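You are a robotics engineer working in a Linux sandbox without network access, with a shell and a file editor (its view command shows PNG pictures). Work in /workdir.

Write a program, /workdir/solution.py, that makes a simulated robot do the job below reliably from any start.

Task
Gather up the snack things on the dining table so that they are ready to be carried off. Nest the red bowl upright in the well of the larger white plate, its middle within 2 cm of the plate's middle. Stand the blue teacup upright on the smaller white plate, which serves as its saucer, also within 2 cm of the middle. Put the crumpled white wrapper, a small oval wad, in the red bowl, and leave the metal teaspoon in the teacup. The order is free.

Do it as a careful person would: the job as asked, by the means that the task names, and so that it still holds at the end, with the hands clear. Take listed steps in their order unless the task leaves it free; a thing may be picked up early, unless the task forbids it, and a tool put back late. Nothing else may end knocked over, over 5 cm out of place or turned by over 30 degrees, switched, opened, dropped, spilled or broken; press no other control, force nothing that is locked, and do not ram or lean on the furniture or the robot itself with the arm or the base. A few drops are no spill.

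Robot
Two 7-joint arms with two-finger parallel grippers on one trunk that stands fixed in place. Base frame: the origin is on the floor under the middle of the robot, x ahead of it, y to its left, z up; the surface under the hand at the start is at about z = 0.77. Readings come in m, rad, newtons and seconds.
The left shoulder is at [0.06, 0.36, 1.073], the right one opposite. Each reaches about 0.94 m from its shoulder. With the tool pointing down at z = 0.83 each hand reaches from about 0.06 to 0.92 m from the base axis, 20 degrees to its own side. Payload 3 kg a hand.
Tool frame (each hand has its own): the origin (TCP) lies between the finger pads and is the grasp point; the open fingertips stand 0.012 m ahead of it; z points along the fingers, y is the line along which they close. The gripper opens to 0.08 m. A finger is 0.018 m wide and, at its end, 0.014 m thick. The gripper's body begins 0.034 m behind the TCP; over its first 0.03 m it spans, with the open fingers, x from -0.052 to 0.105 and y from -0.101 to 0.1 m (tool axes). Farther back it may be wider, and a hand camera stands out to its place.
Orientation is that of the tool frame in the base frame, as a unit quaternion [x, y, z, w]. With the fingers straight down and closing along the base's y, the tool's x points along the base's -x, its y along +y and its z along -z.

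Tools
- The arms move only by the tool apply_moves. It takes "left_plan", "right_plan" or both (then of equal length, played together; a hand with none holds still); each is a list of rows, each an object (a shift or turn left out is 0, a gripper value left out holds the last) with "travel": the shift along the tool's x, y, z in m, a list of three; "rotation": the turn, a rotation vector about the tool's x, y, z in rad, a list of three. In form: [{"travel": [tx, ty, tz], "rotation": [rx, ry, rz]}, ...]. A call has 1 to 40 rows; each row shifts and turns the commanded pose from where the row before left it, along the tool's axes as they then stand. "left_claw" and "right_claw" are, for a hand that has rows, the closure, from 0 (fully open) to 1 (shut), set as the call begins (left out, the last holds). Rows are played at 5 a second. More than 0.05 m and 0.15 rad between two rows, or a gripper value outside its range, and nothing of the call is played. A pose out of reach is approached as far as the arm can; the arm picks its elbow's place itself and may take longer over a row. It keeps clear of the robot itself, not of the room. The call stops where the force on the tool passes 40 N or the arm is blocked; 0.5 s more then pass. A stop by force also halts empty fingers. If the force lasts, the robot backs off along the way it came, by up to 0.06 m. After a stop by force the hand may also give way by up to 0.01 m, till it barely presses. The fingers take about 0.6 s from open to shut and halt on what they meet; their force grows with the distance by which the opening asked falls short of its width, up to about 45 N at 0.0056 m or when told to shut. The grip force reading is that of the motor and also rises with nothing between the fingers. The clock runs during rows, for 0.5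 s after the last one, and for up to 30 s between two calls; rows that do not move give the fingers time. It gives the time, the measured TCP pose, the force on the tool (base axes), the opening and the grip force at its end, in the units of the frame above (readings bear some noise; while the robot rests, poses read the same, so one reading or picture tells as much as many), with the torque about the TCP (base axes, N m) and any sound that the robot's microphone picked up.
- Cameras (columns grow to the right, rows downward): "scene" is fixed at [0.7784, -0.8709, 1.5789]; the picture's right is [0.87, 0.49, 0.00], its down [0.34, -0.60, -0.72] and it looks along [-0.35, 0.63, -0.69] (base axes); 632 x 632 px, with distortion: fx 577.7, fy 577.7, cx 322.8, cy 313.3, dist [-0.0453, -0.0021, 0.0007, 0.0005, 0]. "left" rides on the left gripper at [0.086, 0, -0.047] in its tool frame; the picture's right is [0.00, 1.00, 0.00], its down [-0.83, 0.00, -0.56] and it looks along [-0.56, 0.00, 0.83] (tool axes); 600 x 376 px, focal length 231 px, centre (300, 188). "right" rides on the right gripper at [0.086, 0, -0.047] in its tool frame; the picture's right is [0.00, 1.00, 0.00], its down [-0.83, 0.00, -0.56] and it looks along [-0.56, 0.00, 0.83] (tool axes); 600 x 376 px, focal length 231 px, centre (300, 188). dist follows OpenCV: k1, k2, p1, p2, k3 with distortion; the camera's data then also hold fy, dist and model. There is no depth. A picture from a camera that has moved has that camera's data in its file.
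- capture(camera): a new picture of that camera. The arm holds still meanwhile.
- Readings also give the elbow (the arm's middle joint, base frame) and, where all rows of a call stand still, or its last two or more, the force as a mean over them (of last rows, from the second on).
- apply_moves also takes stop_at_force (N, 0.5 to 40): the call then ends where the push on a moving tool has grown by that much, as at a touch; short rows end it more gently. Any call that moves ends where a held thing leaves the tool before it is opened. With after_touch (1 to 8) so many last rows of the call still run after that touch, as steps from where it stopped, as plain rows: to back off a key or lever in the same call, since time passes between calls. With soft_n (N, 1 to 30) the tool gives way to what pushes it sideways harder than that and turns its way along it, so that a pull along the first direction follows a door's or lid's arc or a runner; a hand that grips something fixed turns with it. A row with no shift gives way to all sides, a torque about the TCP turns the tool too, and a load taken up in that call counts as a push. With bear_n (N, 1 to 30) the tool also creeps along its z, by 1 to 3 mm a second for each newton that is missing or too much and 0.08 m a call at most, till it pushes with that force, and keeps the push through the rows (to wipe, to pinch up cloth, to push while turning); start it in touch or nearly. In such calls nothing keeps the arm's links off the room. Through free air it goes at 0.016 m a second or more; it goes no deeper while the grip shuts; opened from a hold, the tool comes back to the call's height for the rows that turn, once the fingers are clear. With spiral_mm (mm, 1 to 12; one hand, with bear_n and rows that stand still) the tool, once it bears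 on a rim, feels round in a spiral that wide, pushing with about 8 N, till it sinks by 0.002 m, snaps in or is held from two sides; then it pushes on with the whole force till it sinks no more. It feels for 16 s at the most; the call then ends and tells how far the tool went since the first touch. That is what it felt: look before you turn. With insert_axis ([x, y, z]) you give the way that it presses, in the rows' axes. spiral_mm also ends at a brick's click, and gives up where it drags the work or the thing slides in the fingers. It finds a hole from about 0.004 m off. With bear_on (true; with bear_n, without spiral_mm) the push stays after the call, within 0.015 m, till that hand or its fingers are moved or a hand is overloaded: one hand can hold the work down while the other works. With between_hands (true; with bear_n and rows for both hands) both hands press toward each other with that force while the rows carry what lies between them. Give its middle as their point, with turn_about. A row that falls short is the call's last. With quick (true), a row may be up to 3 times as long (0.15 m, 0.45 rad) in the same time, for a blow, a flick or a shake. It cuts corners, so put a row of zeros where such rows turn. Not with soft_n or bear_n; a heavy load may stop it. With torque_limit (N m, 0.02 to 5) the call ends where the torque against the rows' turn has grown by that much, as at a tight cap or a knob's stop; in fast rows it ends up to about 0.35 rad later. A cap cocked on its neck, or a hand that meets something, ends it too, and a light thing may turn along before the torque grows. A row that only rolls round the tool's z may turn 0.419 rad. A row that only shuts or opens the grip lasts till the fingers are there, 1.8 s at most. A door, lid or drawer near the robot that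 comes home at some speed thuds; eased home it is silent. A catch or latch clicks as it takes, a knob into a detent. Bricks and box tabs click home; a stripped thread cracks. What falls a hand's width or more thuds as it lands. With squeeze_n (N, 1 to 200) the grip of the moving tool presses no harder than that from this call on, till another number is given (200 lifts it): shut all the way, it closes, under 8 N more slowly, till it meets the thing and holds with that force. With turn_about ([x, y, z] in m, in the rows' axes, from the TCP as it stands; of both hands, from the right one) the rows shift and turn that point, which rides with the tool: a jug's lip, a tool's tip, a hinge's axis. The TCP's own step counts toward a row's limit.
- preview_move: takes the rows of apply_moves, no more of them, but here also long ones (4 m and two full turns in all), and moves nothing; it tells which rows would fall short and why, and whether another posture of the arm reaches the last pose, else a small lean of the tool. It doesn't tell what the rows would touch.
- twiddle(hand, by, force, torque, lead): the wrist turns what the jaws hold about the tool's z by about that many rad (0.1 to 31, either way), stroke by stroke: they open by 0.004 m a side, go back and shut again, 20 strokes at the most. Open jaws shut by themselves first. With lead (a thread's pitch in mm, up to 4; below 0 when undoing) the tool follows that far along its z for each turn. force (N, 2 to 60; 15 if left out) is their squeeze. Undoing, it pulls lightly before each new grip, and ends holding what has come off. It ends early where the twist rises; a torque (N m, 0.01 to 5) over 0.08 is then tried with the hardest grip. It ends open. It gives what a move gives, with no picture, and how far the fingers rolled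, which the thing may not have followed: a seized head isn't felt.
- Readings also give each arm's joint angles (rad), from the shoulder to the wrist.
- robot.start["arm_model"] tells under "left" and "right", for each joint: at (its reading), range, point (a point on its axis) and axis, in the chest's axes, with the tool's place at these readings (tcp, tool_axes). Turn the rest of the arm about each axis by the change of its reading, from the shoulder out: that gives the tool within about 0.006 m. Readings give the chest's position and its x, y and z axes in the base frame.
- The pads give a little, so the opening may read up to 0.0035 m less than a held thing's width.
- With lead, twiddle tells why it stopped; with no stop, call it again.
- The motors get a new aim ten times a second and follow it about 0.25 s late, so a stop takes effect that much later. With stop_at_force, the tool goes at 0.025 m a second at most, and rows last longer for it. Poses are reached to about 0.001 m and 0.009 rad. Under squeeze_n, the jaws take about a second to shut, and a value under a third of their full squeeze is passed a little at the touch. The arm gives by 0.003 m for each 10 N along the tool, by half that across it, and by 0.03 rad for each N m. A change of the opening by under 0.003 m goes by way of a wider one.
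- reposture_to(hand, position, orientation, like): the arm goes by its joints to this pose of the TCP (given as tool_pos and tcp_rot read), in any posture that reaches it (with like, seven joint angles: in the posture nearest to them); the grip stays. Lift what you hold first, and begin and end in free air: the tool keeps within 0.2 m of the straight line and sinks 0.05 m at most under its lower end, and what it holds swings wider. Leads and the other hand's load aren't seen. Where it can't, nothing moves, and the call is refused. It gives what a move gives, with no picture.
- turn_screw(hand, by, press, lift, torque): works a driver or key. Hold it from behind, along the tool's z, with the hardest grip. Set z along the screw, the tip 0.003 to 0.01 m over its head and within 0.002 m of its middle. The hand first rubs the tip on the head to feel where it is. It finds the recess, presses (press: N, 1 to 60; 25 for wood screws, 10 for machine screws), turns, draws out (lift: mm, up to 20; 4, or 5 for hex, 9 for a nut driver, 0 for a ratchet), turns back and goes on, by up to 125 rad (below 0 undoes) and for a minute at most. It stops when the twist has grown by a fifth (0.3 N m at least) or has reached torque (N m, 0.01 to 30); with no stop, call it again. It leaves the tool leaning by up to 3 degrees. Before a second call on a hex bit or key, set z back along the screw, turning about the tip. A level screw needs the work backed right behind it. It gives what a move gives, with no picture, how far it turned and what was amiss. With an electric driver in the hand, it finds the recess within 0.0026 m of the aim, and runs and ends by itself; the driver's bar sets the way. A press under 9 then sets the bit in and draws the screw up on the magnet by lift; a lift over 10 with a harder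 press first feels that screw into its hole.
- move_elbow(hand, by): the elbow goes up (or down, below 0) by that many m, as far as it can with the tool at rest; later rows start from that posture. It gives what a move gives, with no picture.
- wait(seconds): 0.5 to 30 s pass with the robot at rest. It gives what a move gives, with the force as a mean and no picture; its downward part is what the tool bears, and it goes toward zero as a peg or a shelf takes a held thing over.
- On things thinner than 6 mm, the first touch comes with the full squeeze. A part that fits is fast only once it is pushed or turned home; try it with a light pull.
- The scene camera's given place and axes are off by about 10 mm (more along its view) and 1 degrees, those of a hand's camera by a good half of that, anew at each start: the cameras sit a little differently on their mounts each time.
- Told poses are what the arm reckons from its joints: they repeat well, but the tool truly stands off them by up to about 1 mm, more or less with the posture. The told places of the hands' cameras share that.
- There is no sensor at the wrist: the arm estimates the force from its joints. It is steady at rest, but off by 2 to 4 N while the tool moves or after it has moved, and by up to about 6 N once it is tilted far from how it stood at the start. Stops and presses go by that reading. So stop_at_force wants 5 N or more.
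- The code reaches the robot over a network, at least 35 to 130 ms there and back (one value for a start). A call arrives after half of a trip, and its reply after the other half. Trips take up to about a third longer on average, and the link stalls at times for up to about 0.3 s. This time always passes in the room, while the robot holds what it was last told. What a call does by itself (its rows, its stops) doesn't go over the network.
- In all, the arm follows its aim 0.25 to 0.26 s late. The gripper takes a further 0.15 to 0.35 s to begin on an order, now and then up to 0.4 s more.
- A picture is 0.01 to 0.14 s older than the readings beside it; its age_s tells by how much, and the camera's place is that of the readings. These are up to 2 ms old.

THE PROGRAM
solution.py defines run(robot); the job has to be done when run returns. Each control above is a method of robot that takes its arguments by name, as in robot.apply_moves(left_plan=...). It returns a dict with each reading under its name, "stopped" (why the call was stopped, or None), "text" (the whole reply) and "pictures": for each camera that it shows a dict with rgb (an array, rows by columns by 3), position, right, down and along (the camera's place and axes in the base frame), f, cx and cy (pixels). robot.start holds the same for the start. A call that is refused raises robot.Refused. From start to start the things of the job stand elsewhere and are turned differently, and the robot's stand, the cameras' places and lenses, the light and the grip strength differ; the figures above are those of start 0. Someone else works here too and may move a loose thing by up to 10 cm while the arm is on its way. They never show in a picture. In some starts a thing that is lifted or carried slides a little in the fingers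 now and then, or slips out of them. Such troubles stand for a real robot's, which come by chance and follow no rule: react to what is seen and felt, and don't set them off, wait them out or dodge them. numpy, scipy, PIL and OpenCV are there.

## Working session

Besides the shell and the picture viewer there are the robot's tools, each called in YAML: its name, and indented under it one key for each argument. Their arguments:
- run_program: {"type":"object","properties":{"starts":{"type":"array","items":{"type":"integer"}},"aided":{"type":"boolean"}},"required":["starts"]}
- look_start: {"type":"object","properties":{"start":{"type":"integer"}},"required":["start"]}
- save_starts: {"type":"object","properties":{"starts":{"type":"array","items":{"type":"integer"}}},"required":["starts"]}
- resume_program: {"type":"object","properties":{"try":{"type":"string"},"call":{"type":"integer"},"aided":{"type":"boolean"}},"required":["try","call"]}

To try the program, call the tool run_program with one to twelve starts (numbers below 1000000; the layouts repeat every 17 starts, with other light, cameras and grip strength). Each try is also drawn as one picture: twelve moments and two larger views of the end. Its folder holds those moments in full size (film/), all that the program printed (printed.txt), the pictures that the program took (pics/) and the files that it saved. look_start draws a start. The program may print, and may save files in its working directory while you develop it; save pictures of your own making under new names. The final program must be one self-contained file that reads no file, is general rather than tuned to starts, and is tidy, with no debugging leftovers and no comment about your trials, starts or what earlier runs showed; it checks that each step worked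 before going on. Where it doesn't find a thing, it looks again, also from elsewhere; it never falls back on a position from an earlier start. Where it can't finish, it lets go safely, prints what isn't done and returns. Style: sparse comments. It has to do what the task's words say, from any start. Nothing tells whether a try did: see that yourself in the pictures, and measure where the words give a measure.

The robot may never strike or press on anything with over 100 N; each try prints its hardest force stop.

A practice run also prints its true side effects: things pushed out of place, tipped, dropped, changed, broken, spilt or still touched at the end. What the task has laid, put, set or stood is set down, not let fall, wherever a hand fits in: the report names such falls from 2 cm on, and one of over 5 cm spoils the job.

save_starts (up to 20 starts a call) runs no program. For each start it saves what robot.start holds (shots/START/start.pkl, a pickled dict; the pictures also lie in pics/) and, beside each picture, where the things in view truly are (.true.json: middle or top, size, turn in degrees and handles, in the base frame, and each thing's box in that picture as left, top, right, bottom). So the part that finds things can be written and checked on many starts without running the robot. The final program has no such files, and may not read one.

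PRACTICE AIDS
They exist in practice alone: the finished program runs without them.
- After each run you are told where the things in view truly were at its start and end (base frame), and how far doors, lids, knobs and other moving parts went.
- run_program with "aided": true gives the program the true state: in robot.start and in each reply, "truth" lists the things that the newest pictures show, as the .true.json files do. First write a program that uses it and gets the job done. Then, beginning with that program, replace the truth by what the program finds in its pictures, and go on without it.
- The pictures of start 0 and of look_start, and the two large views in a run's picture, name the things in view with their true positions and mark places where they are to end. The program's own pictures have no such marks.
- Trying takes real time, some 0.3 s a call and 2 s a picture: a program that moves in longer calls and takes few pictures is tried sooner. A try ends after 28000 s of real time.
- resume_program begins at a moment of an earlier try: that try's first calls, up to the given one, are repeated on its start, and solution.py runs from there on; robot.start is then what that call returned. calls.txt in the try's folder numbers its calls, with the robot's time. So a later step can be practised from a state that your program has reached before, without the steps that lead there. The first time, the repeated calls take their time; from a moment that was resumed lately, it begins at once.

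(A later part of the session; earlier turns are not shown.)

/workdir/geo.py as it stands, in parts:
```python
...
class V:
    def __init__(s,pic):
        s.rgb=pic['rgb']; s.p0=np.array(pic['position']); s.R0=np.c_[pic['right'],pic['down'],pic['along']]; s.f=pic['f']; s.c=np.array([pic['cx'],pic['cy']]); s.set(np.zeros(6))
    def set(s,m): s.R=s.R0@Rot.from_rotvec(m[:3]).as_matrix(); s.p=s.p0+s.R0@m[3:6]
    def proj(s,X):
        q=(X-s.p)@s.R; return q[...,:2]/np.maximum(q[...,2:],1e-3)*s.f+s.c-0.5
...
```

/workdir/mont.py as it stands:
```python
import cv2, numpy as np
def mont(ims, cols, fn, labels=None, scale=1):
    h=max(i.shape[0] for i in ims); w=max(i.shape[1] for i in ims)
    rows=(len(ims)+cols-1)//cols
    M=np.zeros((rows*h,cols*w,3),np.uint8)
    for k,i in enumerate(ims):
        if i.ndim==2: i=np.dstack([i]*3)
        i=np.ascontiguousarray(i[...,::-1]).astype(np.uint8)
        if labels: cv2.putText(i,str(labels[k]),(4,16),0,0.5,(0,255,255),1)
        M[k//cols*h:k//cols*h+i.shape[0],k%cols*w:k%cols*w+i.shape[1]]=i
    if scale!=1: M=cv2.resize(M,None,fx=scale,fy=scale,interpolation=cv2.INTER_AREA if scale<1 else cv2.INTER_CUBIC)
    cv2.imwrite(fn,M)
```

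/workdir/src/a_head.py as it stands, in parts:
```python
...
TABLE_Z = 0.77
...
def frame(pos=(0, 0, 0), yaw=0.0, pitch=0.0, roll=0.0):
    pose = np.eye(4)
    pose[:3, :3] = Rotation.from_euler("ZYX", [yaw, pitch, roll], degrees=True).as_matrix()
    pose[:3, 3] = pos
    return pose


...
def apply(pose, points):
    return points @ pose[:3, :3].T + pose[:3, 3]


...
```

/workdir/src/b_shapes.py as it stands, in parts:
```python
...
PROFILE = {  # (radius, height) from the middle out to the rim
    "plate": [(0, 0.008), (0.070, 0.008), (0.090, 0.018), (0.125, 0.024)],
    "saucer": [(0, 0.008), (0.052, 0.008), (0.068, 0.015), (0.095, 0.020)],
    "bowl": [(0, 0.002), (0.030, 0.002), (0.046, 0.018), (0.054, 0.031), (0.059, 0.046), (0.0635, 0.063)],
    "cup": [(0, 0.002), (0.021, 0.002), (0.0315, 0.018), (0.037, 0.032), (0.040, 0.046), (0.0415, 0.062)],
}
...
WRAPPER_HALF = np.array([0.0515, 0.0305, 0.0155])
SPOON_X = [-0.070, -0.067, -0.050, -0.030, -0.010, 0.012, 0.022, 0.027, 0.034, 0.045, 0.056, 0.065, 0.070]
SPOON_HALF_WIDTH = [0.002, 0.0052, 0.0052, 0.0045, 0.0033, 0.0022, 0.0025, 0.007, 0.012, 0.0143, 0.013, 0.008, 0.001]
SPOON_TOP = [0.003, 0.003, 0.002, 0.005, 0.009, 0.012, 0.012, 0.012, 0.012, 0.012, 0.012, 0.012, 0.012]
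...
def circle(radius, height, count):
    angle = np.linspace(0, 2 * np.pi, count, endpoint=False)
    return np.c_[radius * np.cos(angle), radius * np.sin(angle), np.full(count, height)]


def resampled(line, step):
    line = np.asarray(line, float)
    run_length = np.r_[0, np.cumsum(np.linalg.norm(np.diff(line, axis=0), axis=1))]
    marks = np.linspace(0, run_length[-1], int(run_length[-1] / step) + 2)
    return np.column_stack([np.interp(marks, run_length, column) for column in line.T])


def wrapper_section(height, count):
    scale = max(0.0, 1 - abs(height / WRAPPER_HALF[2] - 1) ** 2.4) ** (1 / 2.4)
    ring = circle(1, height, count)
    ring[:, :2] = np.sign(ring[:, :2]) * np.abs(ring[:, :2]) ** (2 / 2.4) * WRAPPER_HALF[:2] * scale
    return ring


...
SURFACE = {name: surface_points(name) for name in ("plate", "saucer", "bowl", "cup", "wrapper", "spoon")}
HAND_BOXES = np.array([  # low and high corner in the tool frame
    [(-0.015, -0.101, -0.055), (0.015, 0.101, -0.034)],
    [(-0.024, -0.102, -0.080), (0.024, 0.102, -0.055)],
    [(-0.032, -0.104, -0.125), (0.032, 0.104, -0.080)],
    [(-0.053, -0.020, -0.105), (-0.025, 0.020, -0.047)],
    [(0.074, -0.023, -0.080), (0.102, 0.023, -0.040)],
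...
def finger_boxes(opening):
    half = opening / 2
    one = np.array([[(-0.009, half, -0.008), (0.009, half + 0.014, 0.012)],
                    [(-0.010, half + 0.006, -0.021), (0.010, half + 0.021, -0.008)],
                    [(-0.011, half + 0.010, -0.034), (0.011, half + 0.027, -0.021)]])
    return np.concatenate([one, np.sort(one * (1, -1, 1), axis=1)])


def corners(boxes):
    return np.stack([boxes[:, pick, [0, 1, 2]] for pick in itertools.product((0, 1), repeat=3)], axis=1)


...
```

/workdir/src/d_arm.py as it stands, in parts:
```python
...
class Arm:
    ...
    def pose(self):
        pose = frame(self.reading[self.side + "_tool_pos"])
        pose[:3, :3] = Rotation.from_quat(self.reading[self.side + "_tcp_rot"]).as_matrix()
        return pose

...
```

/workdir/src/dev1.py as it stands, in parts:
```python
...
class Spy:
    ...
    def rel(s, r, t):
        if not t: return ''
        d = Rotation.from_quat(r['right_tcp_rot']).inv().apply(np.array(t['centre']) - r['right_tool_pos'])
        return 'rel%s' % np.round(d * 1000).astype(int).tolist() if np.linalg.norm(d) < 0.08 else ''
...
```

```bash
cd /workdir; cat > data.py <<'E'
import pickle, numpy as np, glob, sys
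STARTS=[1,2,5,7,8,9,10,11,14,15]
def load(i,run='009'): return pickle.load(open(f'runs/{run}_start{i}/log.pkl','rb'))
E
cat > col.py <<'E'
exec(open('src/a_head.py').read()); exec(open('src/b_shapes.py').read())
from data import *
from geo import V
np.set_printoptions(precision=2,suppress=True,linewidth=200)
for i in STARTS:
    L=load(i); T=L[0]['truth']; S={}
    for l in L: 
        for k,t in l['truth'].items(): T.setdefault(k,t)
    c={k:np.array(t['centre']) for k,t in T.items()}
    b=c['bowl']
    pts=dict(plate=c['plate']*[1,1,0]+circle(0.04,0.778,30),saucer=c['saucer']*[1,1,0]+circle(0.03,0.778,30),wrap=c['wrapper']+circle(0.01,0.012,12),bowl=b+circle(0.03,0.02,20),
      table=np.array([[x,y,0.77] for x in np.arange(.35,.6,.02) for y in np.arange(-.5,-.15,.02)]))
    for l in L[:6]:
        v=V(l['pic']); f=np.log(cv2.GaussianBlur(v.rgb.astype(np.float32),(0,0),1)+4)
        F=np.dstack([f[...,0]-f[...,1],f[...,1]-f[...,2],np.exp(f[...,1])])
        for k,p in pts.items():
            uv=v.proj(p).round().astype(int); uv=uv[(uv[:,0]>0)&(uv[:,0]<600)&(uv[:,1]>0)&(uv[:,1]<265)]
            if len(uv)>8: S.setdefault(k,[]).append(np.median(F[uv[:,1],uv[:,0]],0))
        S.setdefault('fing',[]).append(np.median(np.vstack([F[340:360,100:130].reshape(-1,3),F[340:360,470:500].reshape(-1,3)]),0))
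    print(i,' | '.join('%s %.2f..%.2f %.2f..%.2f %d..%d'%(k,*np.c_[np.min(s,0),np.max(s,0)].ravel()) for k,s in sorted(S.items())))
E
python col.py
```

```text
1 bowl 0.58..0.66 0.20..0.23 33..37 | fing -0.02..0.02 -0.01..0.09 129..247 | plate -0.00..0.00 0.06..0.06 166..182 | saucer -0.01..-0.01 0.03..0.03 185..207 | table 0.09..0.09 0.24..0.25 89..97 | wrap -0.03..-0.02 -0.01..0.02 150..173
2 bowl 0.64..0.68 0.25..0.27 28..37 | fing -0.04..0.02 0.02..0.11 126..258 | plate -0.01..-0.01 0.07..0.08 148..179 | saucer -0.01..0.02 0.04..0.06 225..250 | table 0.08..0.09 0.27..0.29 100..120 | wrap -0.05..-0.04 0.00..0.02 177..219
5 bowl 0.66..0.68 0.15..0.16 35..45 | fing -0.04..0.01 -0.04..0.05 120..257 | plate -0.01..0.00 0.00..0.01 163..206 | saucer -0.01..-0.00 -0.01..-0.00 213..258 | table 0.08..0.10 0.17..0.21 108..138 | wrap -0.04..-0.02 -0.05..-0.04 177..234
7 bowl 0.53..0.68 0.07..0.08 35..42 | fing -0.04..-0.02 -0.02..0.01 146..252 | plate -0.04..-0.03 -0.03..-0.02 131..155 | saucer -0.05..-0.04 -0.05..-0.04 175..203 | table 0.04..0.06 0.15..0.17 86..106 | wrap -0.07..-0.06 -0.09..-0.08 144..193
8 bowl 0.37..0.53 0.17..0.21 29..41 | fing -0.01..0.01 0.00..0.11 170..258 | plate -0.02..-0.02 0.09..0.10 131..144 | saucer -0.03..-0.02 0.05..0.05 194..209 | table 0.05..0.07 0.23..0.26 85..96 | wrap -0.07..-0.05 0.01..0.04 114..169
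9 bowl 0.66..0.75 0.21..0.27 28..39 | fing -0.04..-0.01 -0.00..0.06 119..251 | plate -0.01..-0.01 0.05..0.06 158..187 | saucer -0.02..-0.01 0.03..0.03 216..240 | table 0.08..0.09 0.24..0.26 101..123 | wrap -0.04..-0.04 -0.01..-0.01 184..213
10 bowl 0.48..0.61 0.16..0.18 52..73 | fing -0.01..0.02 -0.00..0.10 177..257 | plate -0.02..-0.01 0.04..0.06 216..234 | saucer -0.00..0.00 -0.00..0.00 258..258 | table 0.06..0.08 0.23..0.25 142..163 | wrap -0.04..-0.03 -0.00..0.01 215..240
11 bowl 0.40..0.43 0.09..0.11 50..60 | fing -0.05..-0.00 -0.00..0.04 193..258 | plate -0.05..-0.04 0.01..0.03 192..218 | saucer -0.06..-0.04 -0.01..0.00 216..248 | table 0.03..0.05 0.19..0.22 114..127 | wrap -0.08..-0.06 -0.04..-0.03 204..228
14 bowl 0.45..0.55 0.13..0.16 48..83 | fing -0.00..0.00 0.00..0.03 210..258 | plate -0.04..-0.00 0.00..0.03 240..258 | saucer -0.00..-0.00 -0.00..0.00 258..258 | table 0.05..0.06 0.20..0.22 146..165 | wrap -0.06..-0.03 -0.03..-0.01 245..255
15 bowl 0.56..0.63 0.19..0.26 30..58 | fing -0.06..-0.00 0.00..0.10 94..212 | plate -0.03..-0.03 0.06..0.07 158..172 | saucer -0.03..-0.03 0.04..0.04 206..217 | table 0.05..0.06 0.23..0.25 92..103 | wrap -0.06..-0.06 -0.00..0.00 167..197
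```

```bash
cd /workdir; python -c "
from data import *
from mont import mont
ims=[];lab=[]
for i in [7,10,14]:
    L=load(i)
    for k in (0,2,4): ims.append(L[k]['pic']['rgb']); lab.append((i,k))
mont(ims,3,'v/a.png',lab,1)
"
```

```text
(no output)
```

View /workdir/v/a.png

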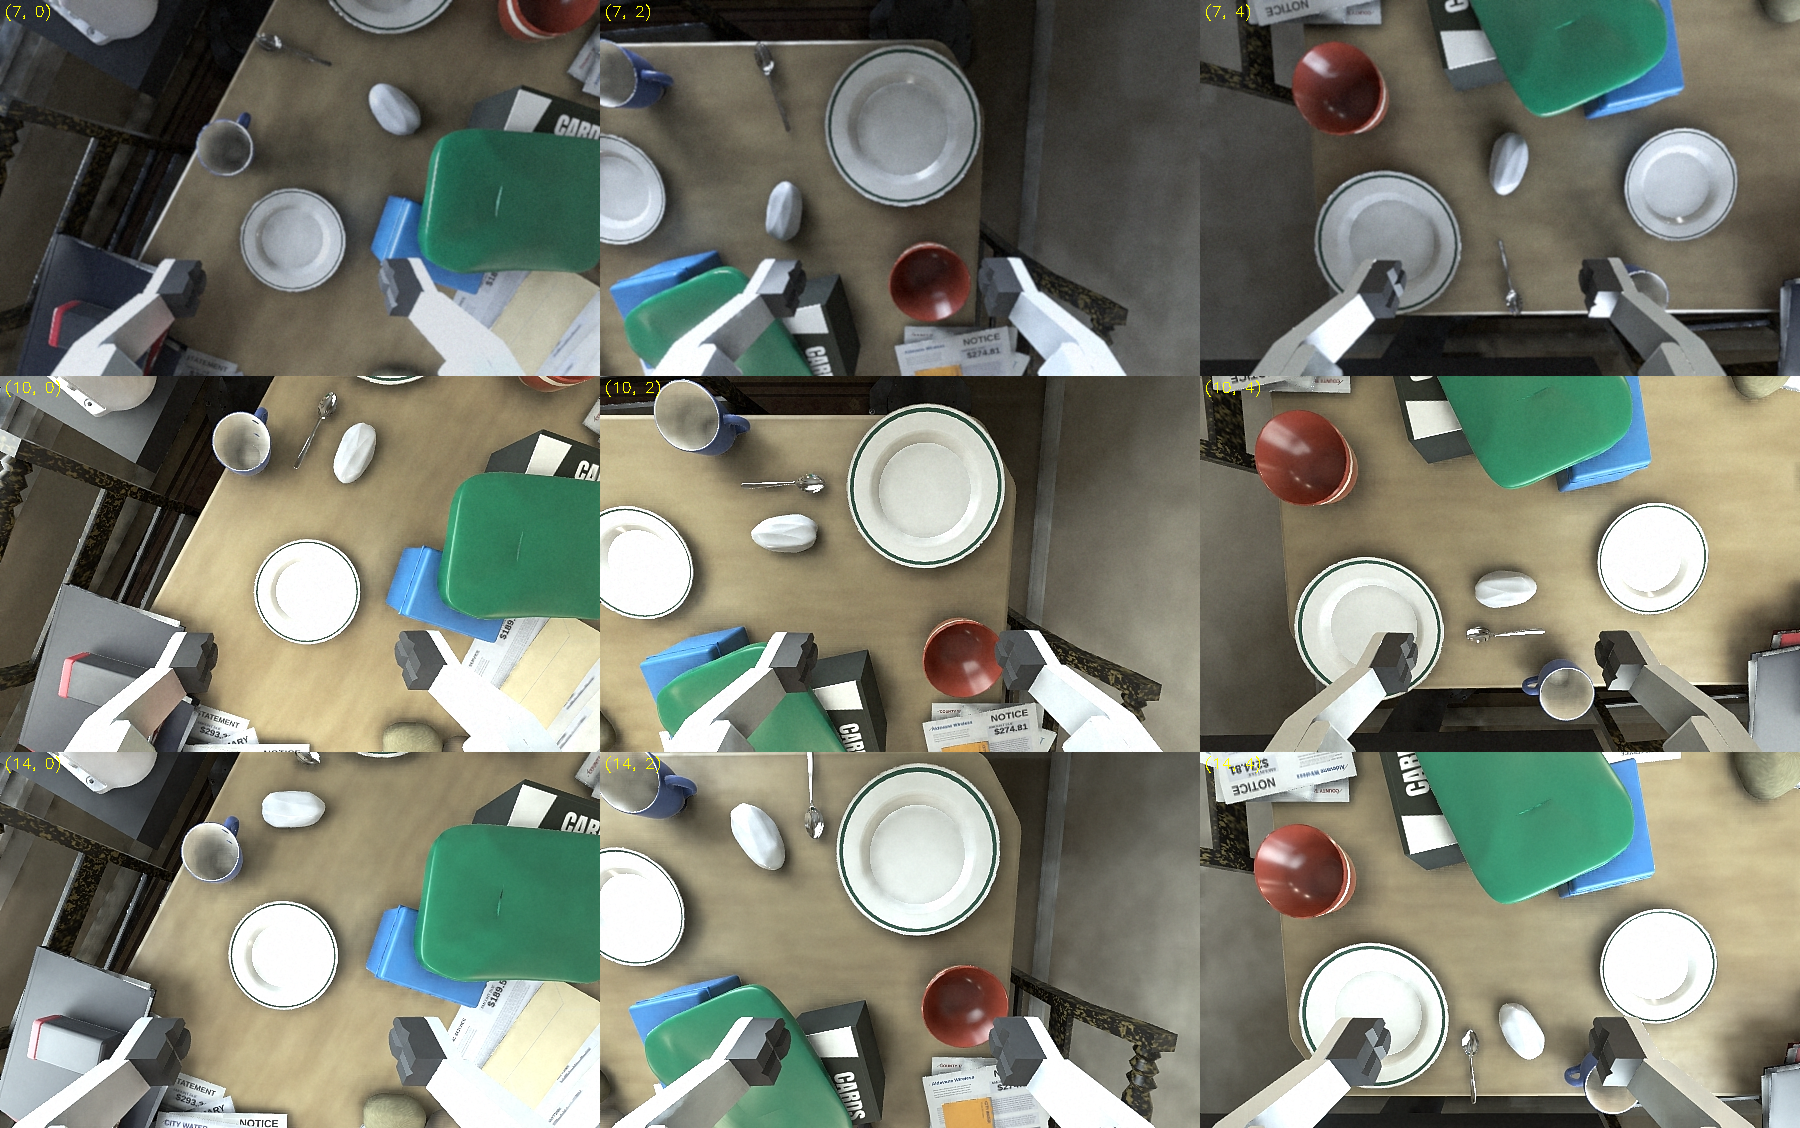

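```bash
cd /workdir; python - <<'E'
import re
from data import STARTS
for i in STARTS:
    out=[];cur=None
    for line in open(f'runs/009_start{i}/printed.txt'):
        m=re.match(r'(\d+) ([\d.]+) (\w+) .* w ([\d.]+) ([\d.]+) F \[.*?\] \[.*?\] (\S+) (\d+) rel(\[.*?\])',line)
        if not m: continue
        held=float(m[5])>3
        if held:
            if cur is None: cur=[m[3]]; out.append(cur)
            cur.append(m[8].replace(' ','')+'t'+m[7])
        else: cur=None
    print(i,' | '.join(o[0][0]+' '+o[1]+' '+o[-2 if len(o)>2 else -1]+' '+o[-1] for o in out))
E
```

```text
1 c [-6,28,21]t1 [-6,27,22]t3 [-6,27,21]t3 | b [-4,-53,34]t2 [-4,-53,33]t2 [-4,-54,33]t2 | w [0,0,-2]t0 [0,-1,-2]t0 [0,-1,-2]t0 | s [-26,0,13]t0 [-26,0,12]t40 [-26,0,12]t40
2 c [-7,27,21]t1 [-7,26,22]t3 [-7,25,22]t2 | b [-7,-51,33]t1 [-7,-51,33]t1 [-7,-51,33]t2 | s [25,0,16]t0 [24,1,16]t40 [24,1,16]t40
5 c [-6,27,21]t2 [-8,29,23]t4 [-8,28,22]t3 | b [-4,-53,34]t1 [-3,-54,33]t2 [-3,-53,34]t1 | w [-9,0,3]t1 [-8,0,3]t24 [-7,0,3]t15 | s [22,0,20]t0 [22,0,20]t0 [22,0,20]t0 | s [22,0,19]t2 [22,0,19]t40 [22,-1,19]t40
7 c [-12,37,24]t1 [-11,37,24]t3 [-12,36,24]t3 | b [0,-54,33]t1 [0,-53,38]t1 [1,-53,38]t1 | w [1,-1,-1]t0 [2,1,-1]t0 [1,0,-1]t0 | s [25,-1,15]t2 [16,-1,41]t4 [17,-1,41]t5 | s [24,0,15]t4 [23,-1,16]t43 [23,-1,16]t43
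8 c [-11,43,24]t1 [-11,43,25]t3 [-10,43,25]t2 | b [6,-52,32]t3 [6,-52,32]t3 [7,-52,32]t3 | w [-10,0,0]t1 [-10,0,1]t0 [-10,0,1]t1 | s [-34,0,-3]t1 [-35,-1,-3]t40 [-34,0,-4]t40
9 c [-6,27,21]t1 [-5,26,27]t4 [-5,26,27]t4 | b [-5,-52,33]t2 [-8,-51,33]t4 [-7,-51,33]t4 | w [1,0,-2]t0 [0,-1,-1]t3 [0,0,-1]t3 | s [-26,0,13]t1 [-28,0,13]t40 [-28,1,13]t40
10 c [-12,37,23]t1 [-12,36,23]t3 [-11,37,23]t3 | b [0,-53,32]t0 [0,-53,33]t1 [0,-54,33]t1 | w [-1,0,-2]t0 [0,0,-2]t1 [0,0,-2]t0 | s [-26,0,12]t0 [-26,0,12]t40 [-25,0,13]t40
11 c [-6,27,21]t2 [-7,26,22]t4 [-7,27,22]t4 | b [-5,-52,33]t2 [-5,-52,32]t2 [-5,-52,31]t2 | w [1,1,-2]t0 [1,0,-2]t0 [1,0,-2]t0 | s [-27,0,12]t0 [-27,0,12]t0 [-26,0,13]t0 | s [-26,0,12]t11 [-25,-1,12]t42 [-25,0,12]t42
14 c [-11,43,24]t1 [-10,43,25]t3 [-10,42,25]t3 | b [12,16,15]t0 [12,16,15]t0 [12,17,43]t0 | w [-1,0,-1]t0 [-1,-1,-2]t1 [-1,0,-2]t1 | s [-33,0,2]t3 [-32,0,2]t40 [-33,0,2]t40
15 c [-6,27,21]t1 [-6,26,22]t3 [-6,27,21]t3 | b [2,-52,32]t1 [2,-53,32]t2 [2,-52,32]t1 | w [9,0,1]t0 [9,0,1]t0 [9,-1,1]t0 | s [-30,0,6]t0 [-30,0,7]t40 [-30,0,6]t40
```

```bash
cd /workdir; cat > src/c_vision.py <<'E'
# ---------------------------------------------------------------- pictures

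TABLE_TINT = np.array([0.28, 0.05])  # warmth and greenness of the wood in white light
RING = {"plate": (0.117, 0.0205), "saucer": (0.089, 0.0175)}  # radius and height of the green line
SAMPLES = np.random.default_rng(0).normal(size=(80, 6))
SAMPLES = np.vstack([np.zeros(6), SAMPLES, -SAMPLES])


def ramp(values, zero, one):
    return np.clip((values - zero) / (one - zero), 0, 1)


def unit(vectors):
    return vectors / np.maximum(np.linalg.norm(vectors, axis=-1, keepdims=True), 1e-9)


def grid(xs, ys, z):
    return np.stack(np.broadcast_arrays(xs[:, None], ys[None, :], z), axis=-1)


def twisted(twists):
    """Poses from rows of a shift and a rotation vector."""
    poses = np.tile(np.eye(4), (len(twists), 1, 1))
    poses[:, :3, :3] = Rotation.from_rotvec(twists[:, 3:]).as_matrix()
    poses[:, :3, 3] = twists[:, :3]
    return poses


class View:
    """A picture of a hand camera, with its colours sorted."""

    def __init__(self, picture, hand, opening, load=None):
        self.focal = np.array([picture["f"], picture.get("fy", picture["f"])])
        self.centre = np.array([picture["cx"], picture["cy"]]) - 0.5
        rgb = np.asarray(picture["rgb"], np.float32)
        if "dist" in picture:
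            lens = np.array([[self.focal[0], 0, self.centre[0]], [0, self.focal[1], self.centre[1]], [0, 0, 1]])
            rgb = cv2.undistort(rgb, lens, np.array(picture["dist"], float))
        self.size = rgb.shape[:2]
        self.told = frame(picture["position"])
        self.told[:3, :3] = np.column_stack([picture["right"], picture["down"], picture["along"]])
        self.pose = self.told
        self.hand = [apply(hand, box) for box in corners(finger_boxes(opening) + [[-0.001] * 3, [0.001] * 3])]
        self.hand += [apply(hand, box) for box in corners(HAND_BOXES[:1])]
        self.load = np.zeros((0, 3)) if load is None else apply(hand, load)
        red, green, blue = cv2.split(np.log(cv2.GaussianBlur(rgb, (0, 0), 0.9) + 5))
        self.colour = np.dstack([red - blue, green - (red + blue) / 2, np.log(rgb.mean(axis=2) + 5)])
        self.maps = {}

    def settle(self, mount, wood):
        """Takes over the camera's true seat and the colour of the table top."""
        self.pose = self.told @ mount
        warm, green, light = cv2.split((self.colour - wood + [*TABLE_TINT, 0]).astype(np.float32))
        light = cv2.GaussianBlur(light, (0, 0), 0.5)
        neutral = ramp(abs(green - 0.02), 0.12, 0.07)
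        self.maps = {
            "light": light,
            "shade": np.dstack([light, 2.5 * warm]),
            "pale": ramp(warm, 0.19, 0.07) * ramp(warm, -0.45, -0.3) * ramp(light, -0.8, -0.4) * neutral,
            "red": ramp(warm / 2 - green, 0.2, 0.38),
            "blue": ramp(-warm / 2 - green, 0.08, 0.24) * ramp(green - warm / 2, 0.5, 0.35),
            "bare": ramp(warm, 0.1, 0.18) * ramp(warm, 0.6, 0.5) * ramp(abs(green - 0.05), 0.09, 0.06) * ramp(light, -1.0, -0.7),
        }
        soft = cv2.GaussianBlur(self.maps["shade"], (0, 0), 0.6)
        swing = cv2.morphologyEx(soft, cv2.MORPH_GRADIENT, np.ones((3, 3), np.uint8)).max(axis=2)
        self.maps["busy"] = np.maximum(ramp(swing, 0.1, 0.3), 1 - np.maximum(self.maps["bare"], self.maps["pale"]))
        self.covered = self.mask(self.hand)

    @property
    def eye(self):
        return self.pose[:3, 3]

    def project(self, points):
        local = (points - self.eye) @ self.pose[:3, :3]
        return local[..., :2] / np.maximum(local[..., 2:], 1e-4) * self.focal + self.centre

    def depth(self, points):
        return (points - self.eye) @ self.pose[:3, 2]

    def sample(self, image, points, outside=0.0):
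        pixels = np.clip(self.project(points), -50, 5000).astype(np.float32)
        flat = pixels.reshape(-1, pixels.shape[-2], 2)
        values = cv2.remap(image, flat, None, cv2.INTER_LINEAR, borderMode=cv2.BORDER_CONSTANT, borderValue=(outside,) * 4)
        return values.reshape(pixels.shape[:-1] + image.shape[2:])

    def mask(self, clouds):
        """The pixels within the outline of each cloud."""
        image = np.zeros(self.size, np.float32)
        for cloud in clouds:
            cloud = cloud[self.depth(cloud) > 0.01]
            if len(cloud) > 2:
                cv2.fillConvexPoly(image, cv2.convexHull(self.project(cloud).round().astype(np.int32)), 1.0)
        return image

    def nearest(self, points):
        """For each pixel, the depth of the nearest of the points, the load and the hand."""
        image = np.full(self.size, 9.0, np.float32)
        points = np.vstack([points, self.load])
        depth, pixels = self.depth(points), self.project(points)
        shown = (depth > 0.02) & (abs(pixels - self.centre) < self.centre + 30).all(axis=1)
        for index in np.flatnonzero(shown)[np.argsort(-depth[shown])]:
            radius = int(0.0045 * self.focal[0] / depth[index] + 1)
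            cv2.circle(image, (int(pixels[index, 0]), int(pixels[index, 1])), radius, float(depth[index]), -1)
        return np.where(self.covered > 0, 0, image).astype(np.float32)


# ---------------------------------------------------------------- finding things

LOOK = {"plate": "pale", "saucer": "pale", "bowl": "red", "cup": "blue", "wrapper": "pale", "spoon": "busy"}
SPOON_OUTLINE = np.vstack([np.c_[SPOON_X, SPOON_HALF_WIDTH, SPOON_TOP], np.c_[SPOON_X, np.negative(SPOON_HALF_WIDTH), SPOON_TOP][::-1]])[::-1]
CUP_BODY = SURFACE["cup"][np.hypot(*SURFACE["cup"][:, :2].T) < 0.0418]
CUP_HANDLE = resampled([(0.050, 0, 0.055), (0.060, 0, 0.055), (0.066, 0, 0.046), (0.060, 0, 0.031), (0.048, 0, 0.024)], 0.004)


def border(loop, eye, count):
    """Points along a loop that runs anticlockwise as the eye sees it, with their outward normals."""
    loop = np.vstack([loop, loop[:1]])
    points = resampled(loop, np.linalg.norm(np.diff(loop, axis=0), axis=1).sum() / count)[:-1]
    return points, unit(np.cross(np.roll(points, -1, axis=0) - np.roll(points, 1, axis=0), eye - points))


def silhouette(view, cloud, count):
    cloud = cloud[view.depth(cloud) > 0.005]
    if len(cloud) < 3:
        return np.zeros((0, 3)), np.zeros((0, 3))
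    hull = cv2.convexHull(view.project(cloud).astype(np.float32), clockwise=True, returnPoints=False)
    return border(cloud[hull[:, 0]], view.eye, count)


def edges(view, name, pose):
    """The edges that a thing shows: (kind, weight, points, outward normals)."""
    if name in RING:
        ring = circle(*RING[name], 72)
        return [("line", 1.0, apply(pose, ring), unit(ring * (1, 1, 0)) @ pose[:3, :3].T),
                ("pale", 0.3, *border(apply(pose, circle(*PROFILE[name][-1], 72)), view.eye, 72))]
    if name == "spoon":
        return [("step", 1.0, *border(apply(pose, SPOON_OUTLINE), view.eye, 90))]
    if name == "cup":
        rim = apply(pose, circle(0.0415, 0.0615, 60))
        points, normals = border(rim, view.eye, 60)
        near = np.sum(unit(view.eye - points) * (unit(points - rim.mean(axis=0)) - 0.12 * pose[:3, 2]), axis=1) > 0.06
        body, outward = silhouette(view, apply(pose, CUP_BODY), 60)
        low = (body - pose[:3, 3]) @ pose[:3, 2] < 0.055
        return [("blue", 1.0, points[near], -normals[near]), ("blue", 1.0, body[low], outward[low]),
                ("rim", 0.7, points[~near], normals[~near])]
    points, normals = silhouette(view, apply(pose, SURFACE[name]), 72)
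    if name == "bowl":
        return [("red", 1.0, points, normals)]
    return [("pale", 1.0, points, normals), ("step", 0.4, points, normals)]


def evidence(view, kind, points, normals, slack):
    """How well, from 0 to 1, the picture shows an edge of this kind at each point."""
    pixel = view.depth(points)[..., None] / view.focal[0]
    reach = normals * np.maximum(1.6 * pixel, slack)

    def read(name, share):
        return view.sample(view.maps[name], points + share * reach)

    def change(a, b):
        return ramp(np.linalg.norm(a - b, axis=-1), 0.04, 0.3)

    if kind == "line":
        reach = normals * np.maximum(1.4 * pixel, 0.0038)
        return ramp(np.minimum(read("light", -1), read("light", 1)) - read("light", 0), 0, 0.6) ** 0.7
    if kind == "rim":
        middle = read("shade", 0)
        return np.maximum(change(read("shade", -1), middle), change(read("shade", 1), middle))
    if kind == "step":
        outer = read("shade", 1)
        return change(read("shade", -0.7), outer) * (1 - 0.7 * change(outer, read("shade", 2.2)))
    return np.maximum(read(kind, -1) - read(kind, 1), 0)


class Sighting:
    """How well a thing at this pose matches a picture, and how much of it is in sight."""

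    def __init__(self, view, name, pose, nearest):
        self.view, self.name, self.pose = view, name, pose
        self.edges, whole, shown = [], 1e-9, 0.0
        for kind, weight, points, normals in edges(view, name, pose):
            whole += weight * len(points)
            if len(points):
                seen = np.all([view.sample(nearest, points + side * normals) > view.depth(points) - 0.012
                               for side in (-0.003, 0.003)], axis=0) & (view.depth(points) > 0.03)
                if seen.any():
                    self.edges.append((kind, weight, points[seen], normals[seen]))
                    shown += weight * seen.sum()
        self.weight, self.shown = shown, shown / whole
        self.score = self.scores(np.eye(4)[None], 0.0)[0]

    def scores(self, moves, slack):
        total = np.zeros(len(moves))
        turns = moves[:, :3, :3].transpose(0, 2, 1)
        for kind, weight, points, normals in self.edges:
            total += weight * evidence(self.view, kind, points @ turns + moves[:, None, :3, 3], normals @ turns, slack).sum(axis=1)
        return total / max(self.weight, 1e-9)


def fitted(view, name, pose, nearest, spread, axes=None, rounds=7):
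    """Moves the pose, by about spread along and about the axes, onto the edges in the picture."""
    spread = np.array(spread, float)
    sighting = Sighting(view, name, pose, nearest)
    for _ in range(rounds):
        pivot = frame(apply(sighting.pose, SURFACE[name]).mean(axis=0))
        if axes is not None:
            pivot[:3, :3] = axes[:3, :3]
        twists = SAMPLES * spread
        scores = sighting.scores(pivot @ twisted(twists) @ np.linalg.inv(pivot), 0.6 * spread[:3].max())
        best = np.argsort(-scores, kind="stable")[:8]
        move = twisted(np.average(twists[best], axis=0, weights=0.7 ** np.arange(8))[None])[0]
        sighting = Sighting(view, name, pivot @ move @ np.linalg.inv(pivot) @ sighting.pose, nearest)
        spread *= 0.62
    return sighting


def stencil(name, yaw, cell):
    """Weights over a map that favour a thing's own colour within its outline and none around it."""
    if name == "spoon":
        loop = SPOON_OUTLINE
    else:
        loop = wrapper_section(WRAPPER_HALF[2], 48) if name == "wrapper" else circle(*PROFILE[name][-1], 72)
    half = int((np.hypot(*loop[:, :2].T).max() + 0.016) / cell)
    inside = np.zeros((2 * half + 1,) * 2, np.uint8)
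    cv2.fillPoly(inside, [((apply(frame(yaw=yaw), loop)[:, 1::-1] / cell + half) * 16).astype(np.int32)], 1, shift=4)
    distance = cell * (ndimage.distance_transform_edt(1 - inside) - ndimage.distance_transform_edt(inside))
    if name == "cup":
        own, around = (distance > 0) & (distance < 0.008), (distance < -0.004) & (distance > -0.02)
    else:
        own, around = (distance < 0) & (distance > -0.022), (distance > 0.003) & (distance < 0.012)
    return own / own.sum() - around / around.sum()


def candidates(view, name, floor, count=4):
    """Likely poses of a thing that stands at the height floor, anywhere within reach."""
    cell = 0.002 if name == "spoon" else 0.003
    height = {"spoon": 0.008, "wrapper": WRAPPER_HALF[2]}.get(name) or PROFILE[name][-1][1]
    points = grid(np.arange(0.12, 0.96, cell), np.arange(-0.92, 0.3, cell), floor + height)
    image = view.sample(view.maps[LOOK[name]] * (1 - view.covered), points)
    sharp = view.sample(1 - view.covered, points) * (np.linalg.norm(points - view.eye, axis=-1) < 2.2 * (view.eye[2] - floor))
    yaws = {"spoon": np.arange(0, 360, 6), "wrapper": np.arange(0, 180, 15)}.get(name, [0])
    response = np.array([cv2.filter2D(image, -1, stencil(name, yaw, cell)) for yaw in yaws])
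    best = response.max(axis=0) * (sharp > 0.5)
    poses = []
    for _ in range(count):
        i, j = np.unravel_index(best.argmax(), best.shape)
        if best[i, j] < 0.08:
            break
        poses.append(frame((*points[i, j, :2], floor), yaws[response[:, i, j].argmax()]))
        best[np.linalg.norm(points - points[i, j], axis=-1) < 0.03] = 0
    return poses


def handle_turned(view, pose, nearest):
    """The cup's pose, turned so that its handle lies where the picture shows one."""
    poses = [pose @ frame(yaw=yaw) for yaw in range(0, 360, 6)]
    points = np.array([apply(turned, CUP_HANDLE) for turned in poses])
    body = cv2.dilate(view.mask([apply(pose, CUP_BODY)]), np.ones((5, 5), np.uint8))
    shown = (view.sample(body, points, 1.0) < 0.5) & (view.sample(nearest, points) > view.depth(points) - 0.012)
    support = np.sum(shown * (view.sample(view.maps["blue"], points) - 0.35), axis=1)
    support = ndimage.gaussian_filter1d(support, 1.0, mode="wrap")
    return poses[support.argmax()] if support.max() > support[0] + 0.5 else pose


def level_spread(name, shift):
    turn = {"spoon": 10, "wrapper": 20}.get(name, 0) * shift
    return [shift, shift, 0, 0, 0, min(turn, 0.3)]


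E
cat > vt.py <<'E'
for f in ('a_head','b_shapes','c_vision'): exec(open(f'src/{f}.py').read())
from data import *
from mont import mont
import time
np.set_printoptions(precision=2,suppress=True,linewidth=200)
def hand(r):
    p=frame(r['right_tool_pos']); p[:3,:3]=Rotation.from_quat(r['right_tcp_rot']).as_matrix(); return p
def mk(l): return View(l['pic'],hand(l['reading']),l['reading']['right_gripper_width'])
def wood_colour(views):
    pts=grid(np.arange(0.3,0.7,0.01),np.arange(-0.65,0.0,0.01),TABLE_Z)
    c=np.vstack([v.sample(v.colour,pts,9.0).reshape(-1,3) for v in views])
    c=c[(abs(c[:,0]-0.3)<0.19)&(abs(c[:,1]-0.05)<0.1)&(c[:,2]>3.7)&(c[:,2]<6)]
    return np.median(c,axis=0)
def true_pose(name, t):
    c = np.array(t['centre']); p = frame([c[0], c[1], t['foot_top_z'][0]], t['yaw'])
    return p @ frame((-0.0125, 0, 0)) if name == 'cup' else p
def draw(v,s,im=None,col=(255,255,0)):
    for kind,w,p,n in s.edges:
        for q in v.project(p): cv2.circle(im,tuple(np.round(q).astype(int).tolist()),0,col,-1)
    return im
if __name__=='__main__':
    ims=[]
    for i,k in [(7,0),(7,2),(14,4),(5,5)]:
        L=load(i); vs=[mk(l) for l in L[:6]]; w=wood_colour(vs); print(w); v=vs[k]; v.settle(np.eye(4),w); m=v.maps
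        ims+=[L[k]['pic']['rgb']*(1-0.5*v.covered[...,None]),255*np.dstack([np.maximum(m['red'],m['pale']),np.maximum(m['bare']*0.5,m['pale']),np.maximum(m['blue'],m['pale'])]),255*m['busy']]
    mont(ims,3,'v/a.png')
E
python vt.py
```

```text
[0.22 0.05 4.49]
[0.22 0.05 4.49]
[0.28 0.08 4.97]
[0.29 0.05 4.77]
```

View /workdir/v/a.png

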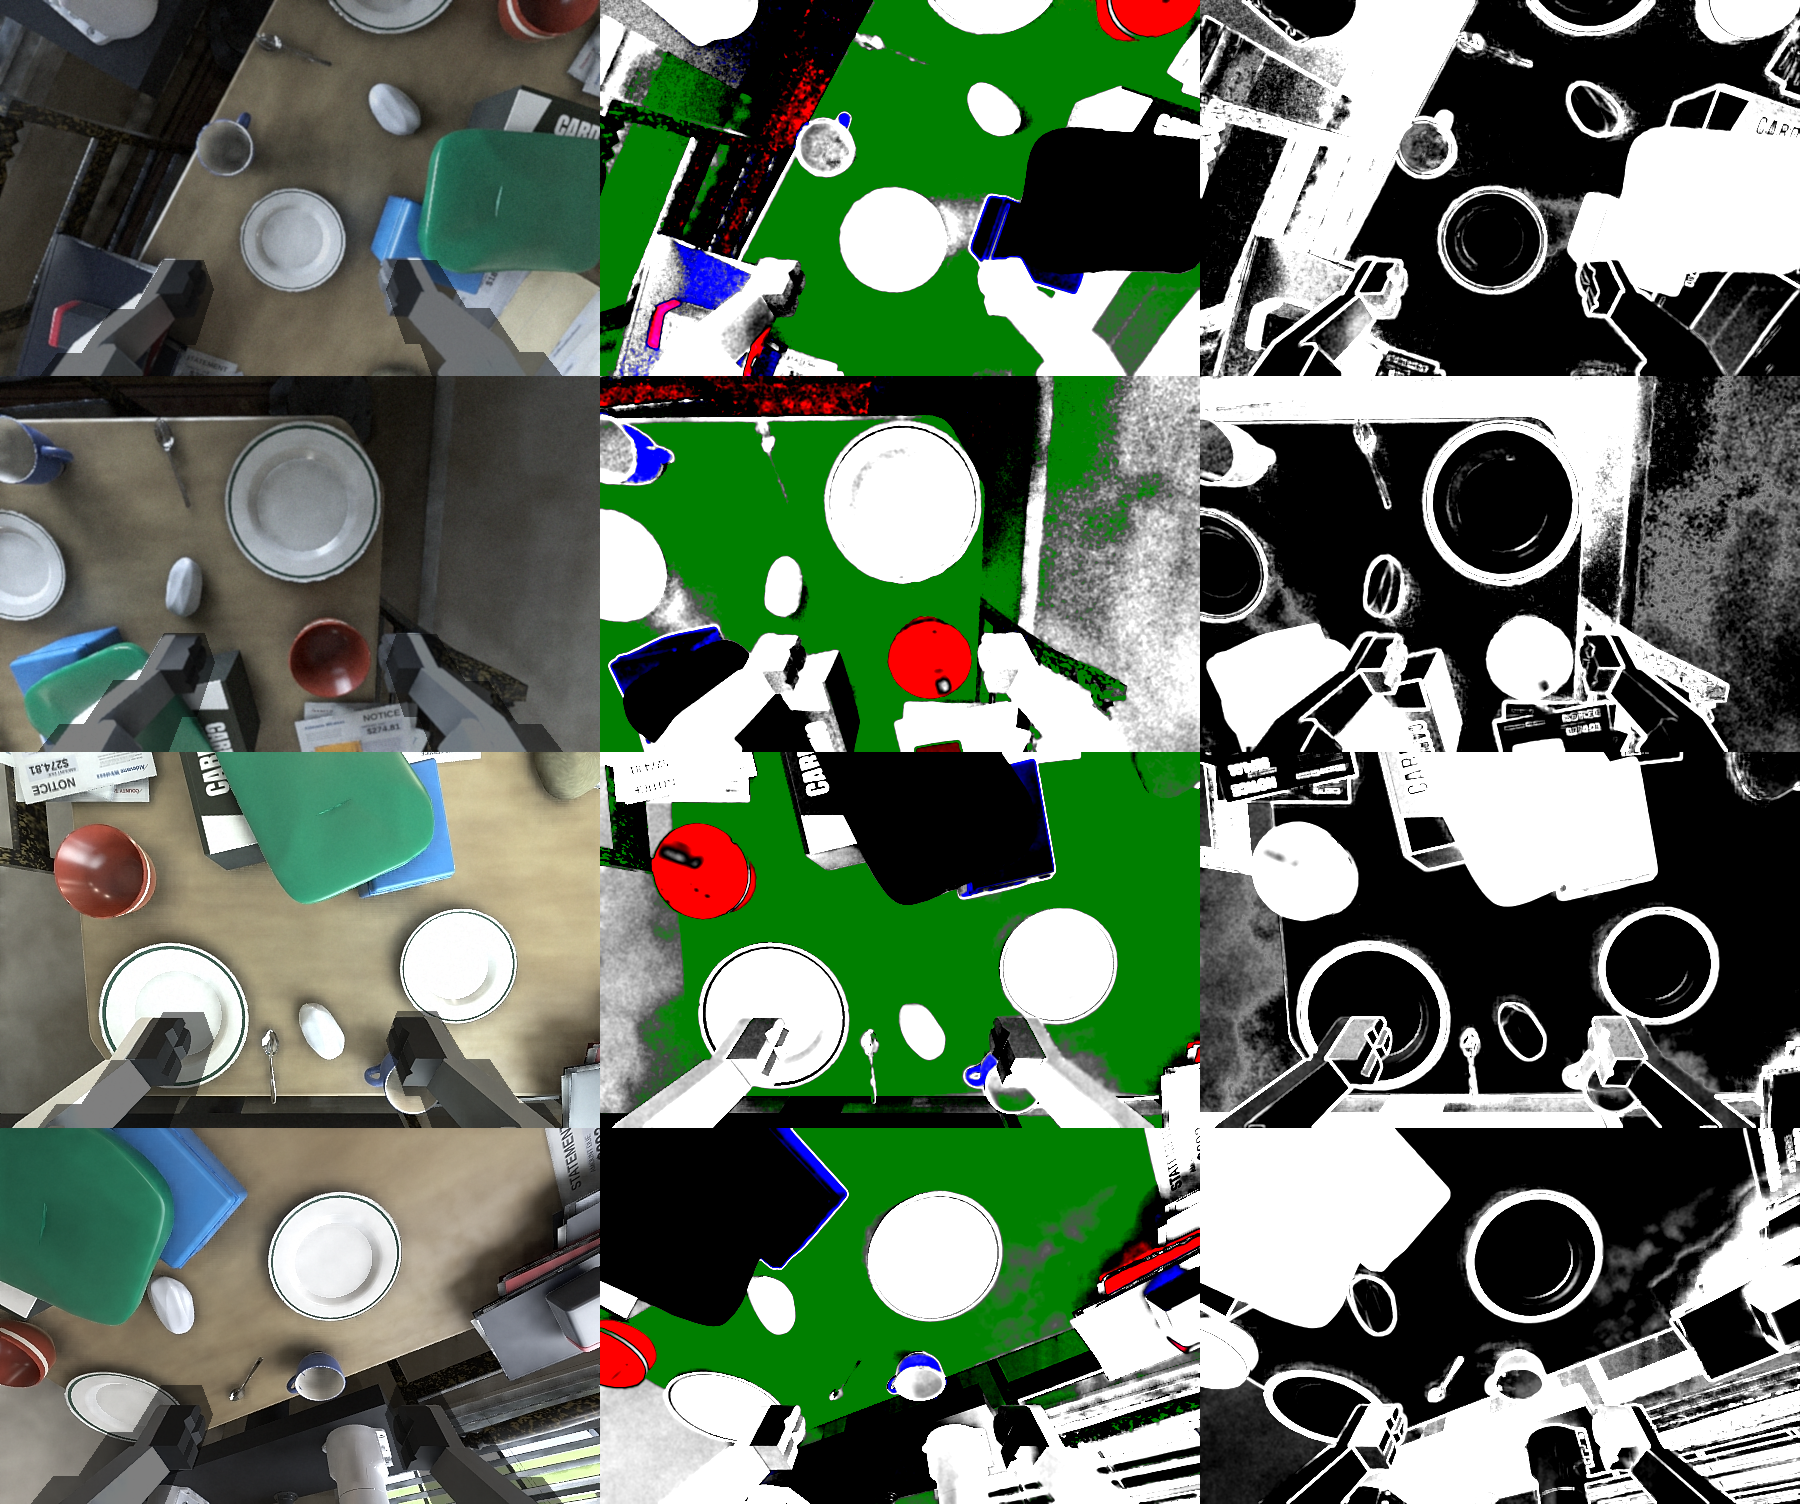

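```bash
cd /workdir; python - <<'E'
s=open('src/c_vision.py').read()
s=s.replace('''        self.hand = [apply(hand, box) for box in corners(finger_boxes(opening) + [[-0.001] * 3, [0.001] * 3])]
        self.hand += [apply(hand, box) for box in corners(HAND_BOXES[:1])]
''','''        finger = corners(finger_boxes(opening)[:3]).reshape(-1, 3)
        finger = np.vstack([finger, finger[-8:] + (0, 0.012, -0.012)])
        self.fingers = [apply(hand, finger * (1, side, 1)) for side in (-1, 1)]
''').replace("self.covered = self.mask(self.hand)","self.covered = cv2.dilate(self.mask(self.fingers), np.ones((9, 9), np.uint8))")
open('src/c_vision.py','w').write(s)
E
cat > cal.py <<'E'
exec(open('vt.py').read().split("if __name__")[0])
NONE=np.zeros((0,3))
def search(v,name,floor,near):
    S=[fitted(v,name,p,near,level_spread(name,0.006)) for p in candidates(v,name,floor)]
    return max(S,key=lambda s:s.score*min(1,s.shown/0.6),default=None)
M={}
for i in STARTS:
    L=load(i); vs=[mk(l) for l in L[:6]]; w=wood_colour(vs); t0=time.time()
    mount=np.eye(4); obs=[]
    for v in vs:
        v.settle(mount,w); v.near=v.nearest(NONE)
        for j,n in enumerate(RING):
            s=search(v,n,TABLE_Z,v.near)
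            if s and s.score>0.45 and s.shown>0.55: obs.append([j,n,v,s])
    x=np.r_[np.zeros(6),np.median([o[3].pose[:2,3] for o in obs if o[0]==0],0),np.median([o[3].pose[:2,3] for o in obs if o[0]==1],0),0.77,0.77,1,1]
    for it in range(3):
        Q=[]
        for o in obs:
            j,n,v,s=o
            o[3]=fitted(v,n,s.pose if it==0 else frame((*x[6+2*j:8+2*j],x[10+j])),v.near,[0.003,0.003,0.005,0,0,0] if it==0 else [0.001,0.001,0.002,0,0,0],axes=frame(),rounds=8)
            Q.append(apply(np.linalg.inv(v.pose),o[3].pose[:3,3]+(0,0,RING[n][1])))
        def res(x):
            m=twisted(x[None,:6])[0]
            r=[(apply(v.told@m,q*x[12+j])-(*x[6+2*j:8+2*j],x[10+j]+RING[n][1]))/0.0007 for (j,n,v,s),q in zip(obs,Q)]
            return np.r_[np.ravel(r),x[:3]/0.005,x[3:6]/0.012,(x[12:]-1)/0.02]
        o=least_squares(res,x,loss='soft_l1',x_scale=0.01); x=o.x; mount=twisted(x[None,:6])[0]
        for v in vs: v.settle(mount,w); v.near=v.nearest(NONE)
    T=[true_pose(n,L[5]['truth'][n])[:2,3] for n in RING]
    print(i,len(obs),'mount',x[:6]*1000,'err',(x[6:10]-np.ravel(T))*1000,'z',(x[10:12]-0.77)*1000,'r',x[12:]*[117,89],'rms',np.round(0.7*np.sqrt(np.mean(o.fun[:-8]**2)),2),'sc',np.array([o[3].score for o in obs]),round(time.time()-t0,1))
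    M[i]=(mount,w)
pickle.dump(M,open('mounts.pkl','wb'))
E
python cal.py
```

```text
1 5 mount [ -3.5    3.71   4.51 -14.75  -4.28   7.14] err [ 0.42 -1.4   0.15  0.  ] z [7.43 2.67] r [116.42  89.69] rms 0.06 sc [0.89 0.54 0.97 0.99 0.89] 2.3
2 9 mount [-0.66 -0.04  3.19  1.55  2.37 -3.52] err [ 0.4  0.  -0.5 -0.4] z [-1.86 -1.29] r [117.54  89.24] rms 0.28 sc [0.98 0.98 0.92 1.   0.86 1.   1.   0.96 0.99] 2.3
5 9 mount [ 0.83 -2.66  2.35 -1.95 -5.7   1.5 ] err [-1.03  0.57 -0.26  0.93] z [-1.26 -1.59] r [117.34  89.29] rms 0.33 sc [0.99 0.93 0.93 0.97 0.92 0.94 0.93 0.97 0.98] 2.2
numpy/_core/fromnumeric.py:3860: RuntimeWarning: Mean of empty slice.
  return _methods._mean(a, axis=axis, dtype=dtype,
numpy/_core/_methods.py:144: RuntimeWarning: invalid value encountered in scalar divide
  ret = ret.dtype.type(ret / rcount)
Traceback (most recent call last):
  File "/workdir/cal.py", line 26, in <module>
    o=least_squares(res,x,loss='soft_l1',x_scale=0.01); x=o.x; mount=twisted(x[None,:6])[0]
ValueError: Initial guess is outside of provided bounds
```

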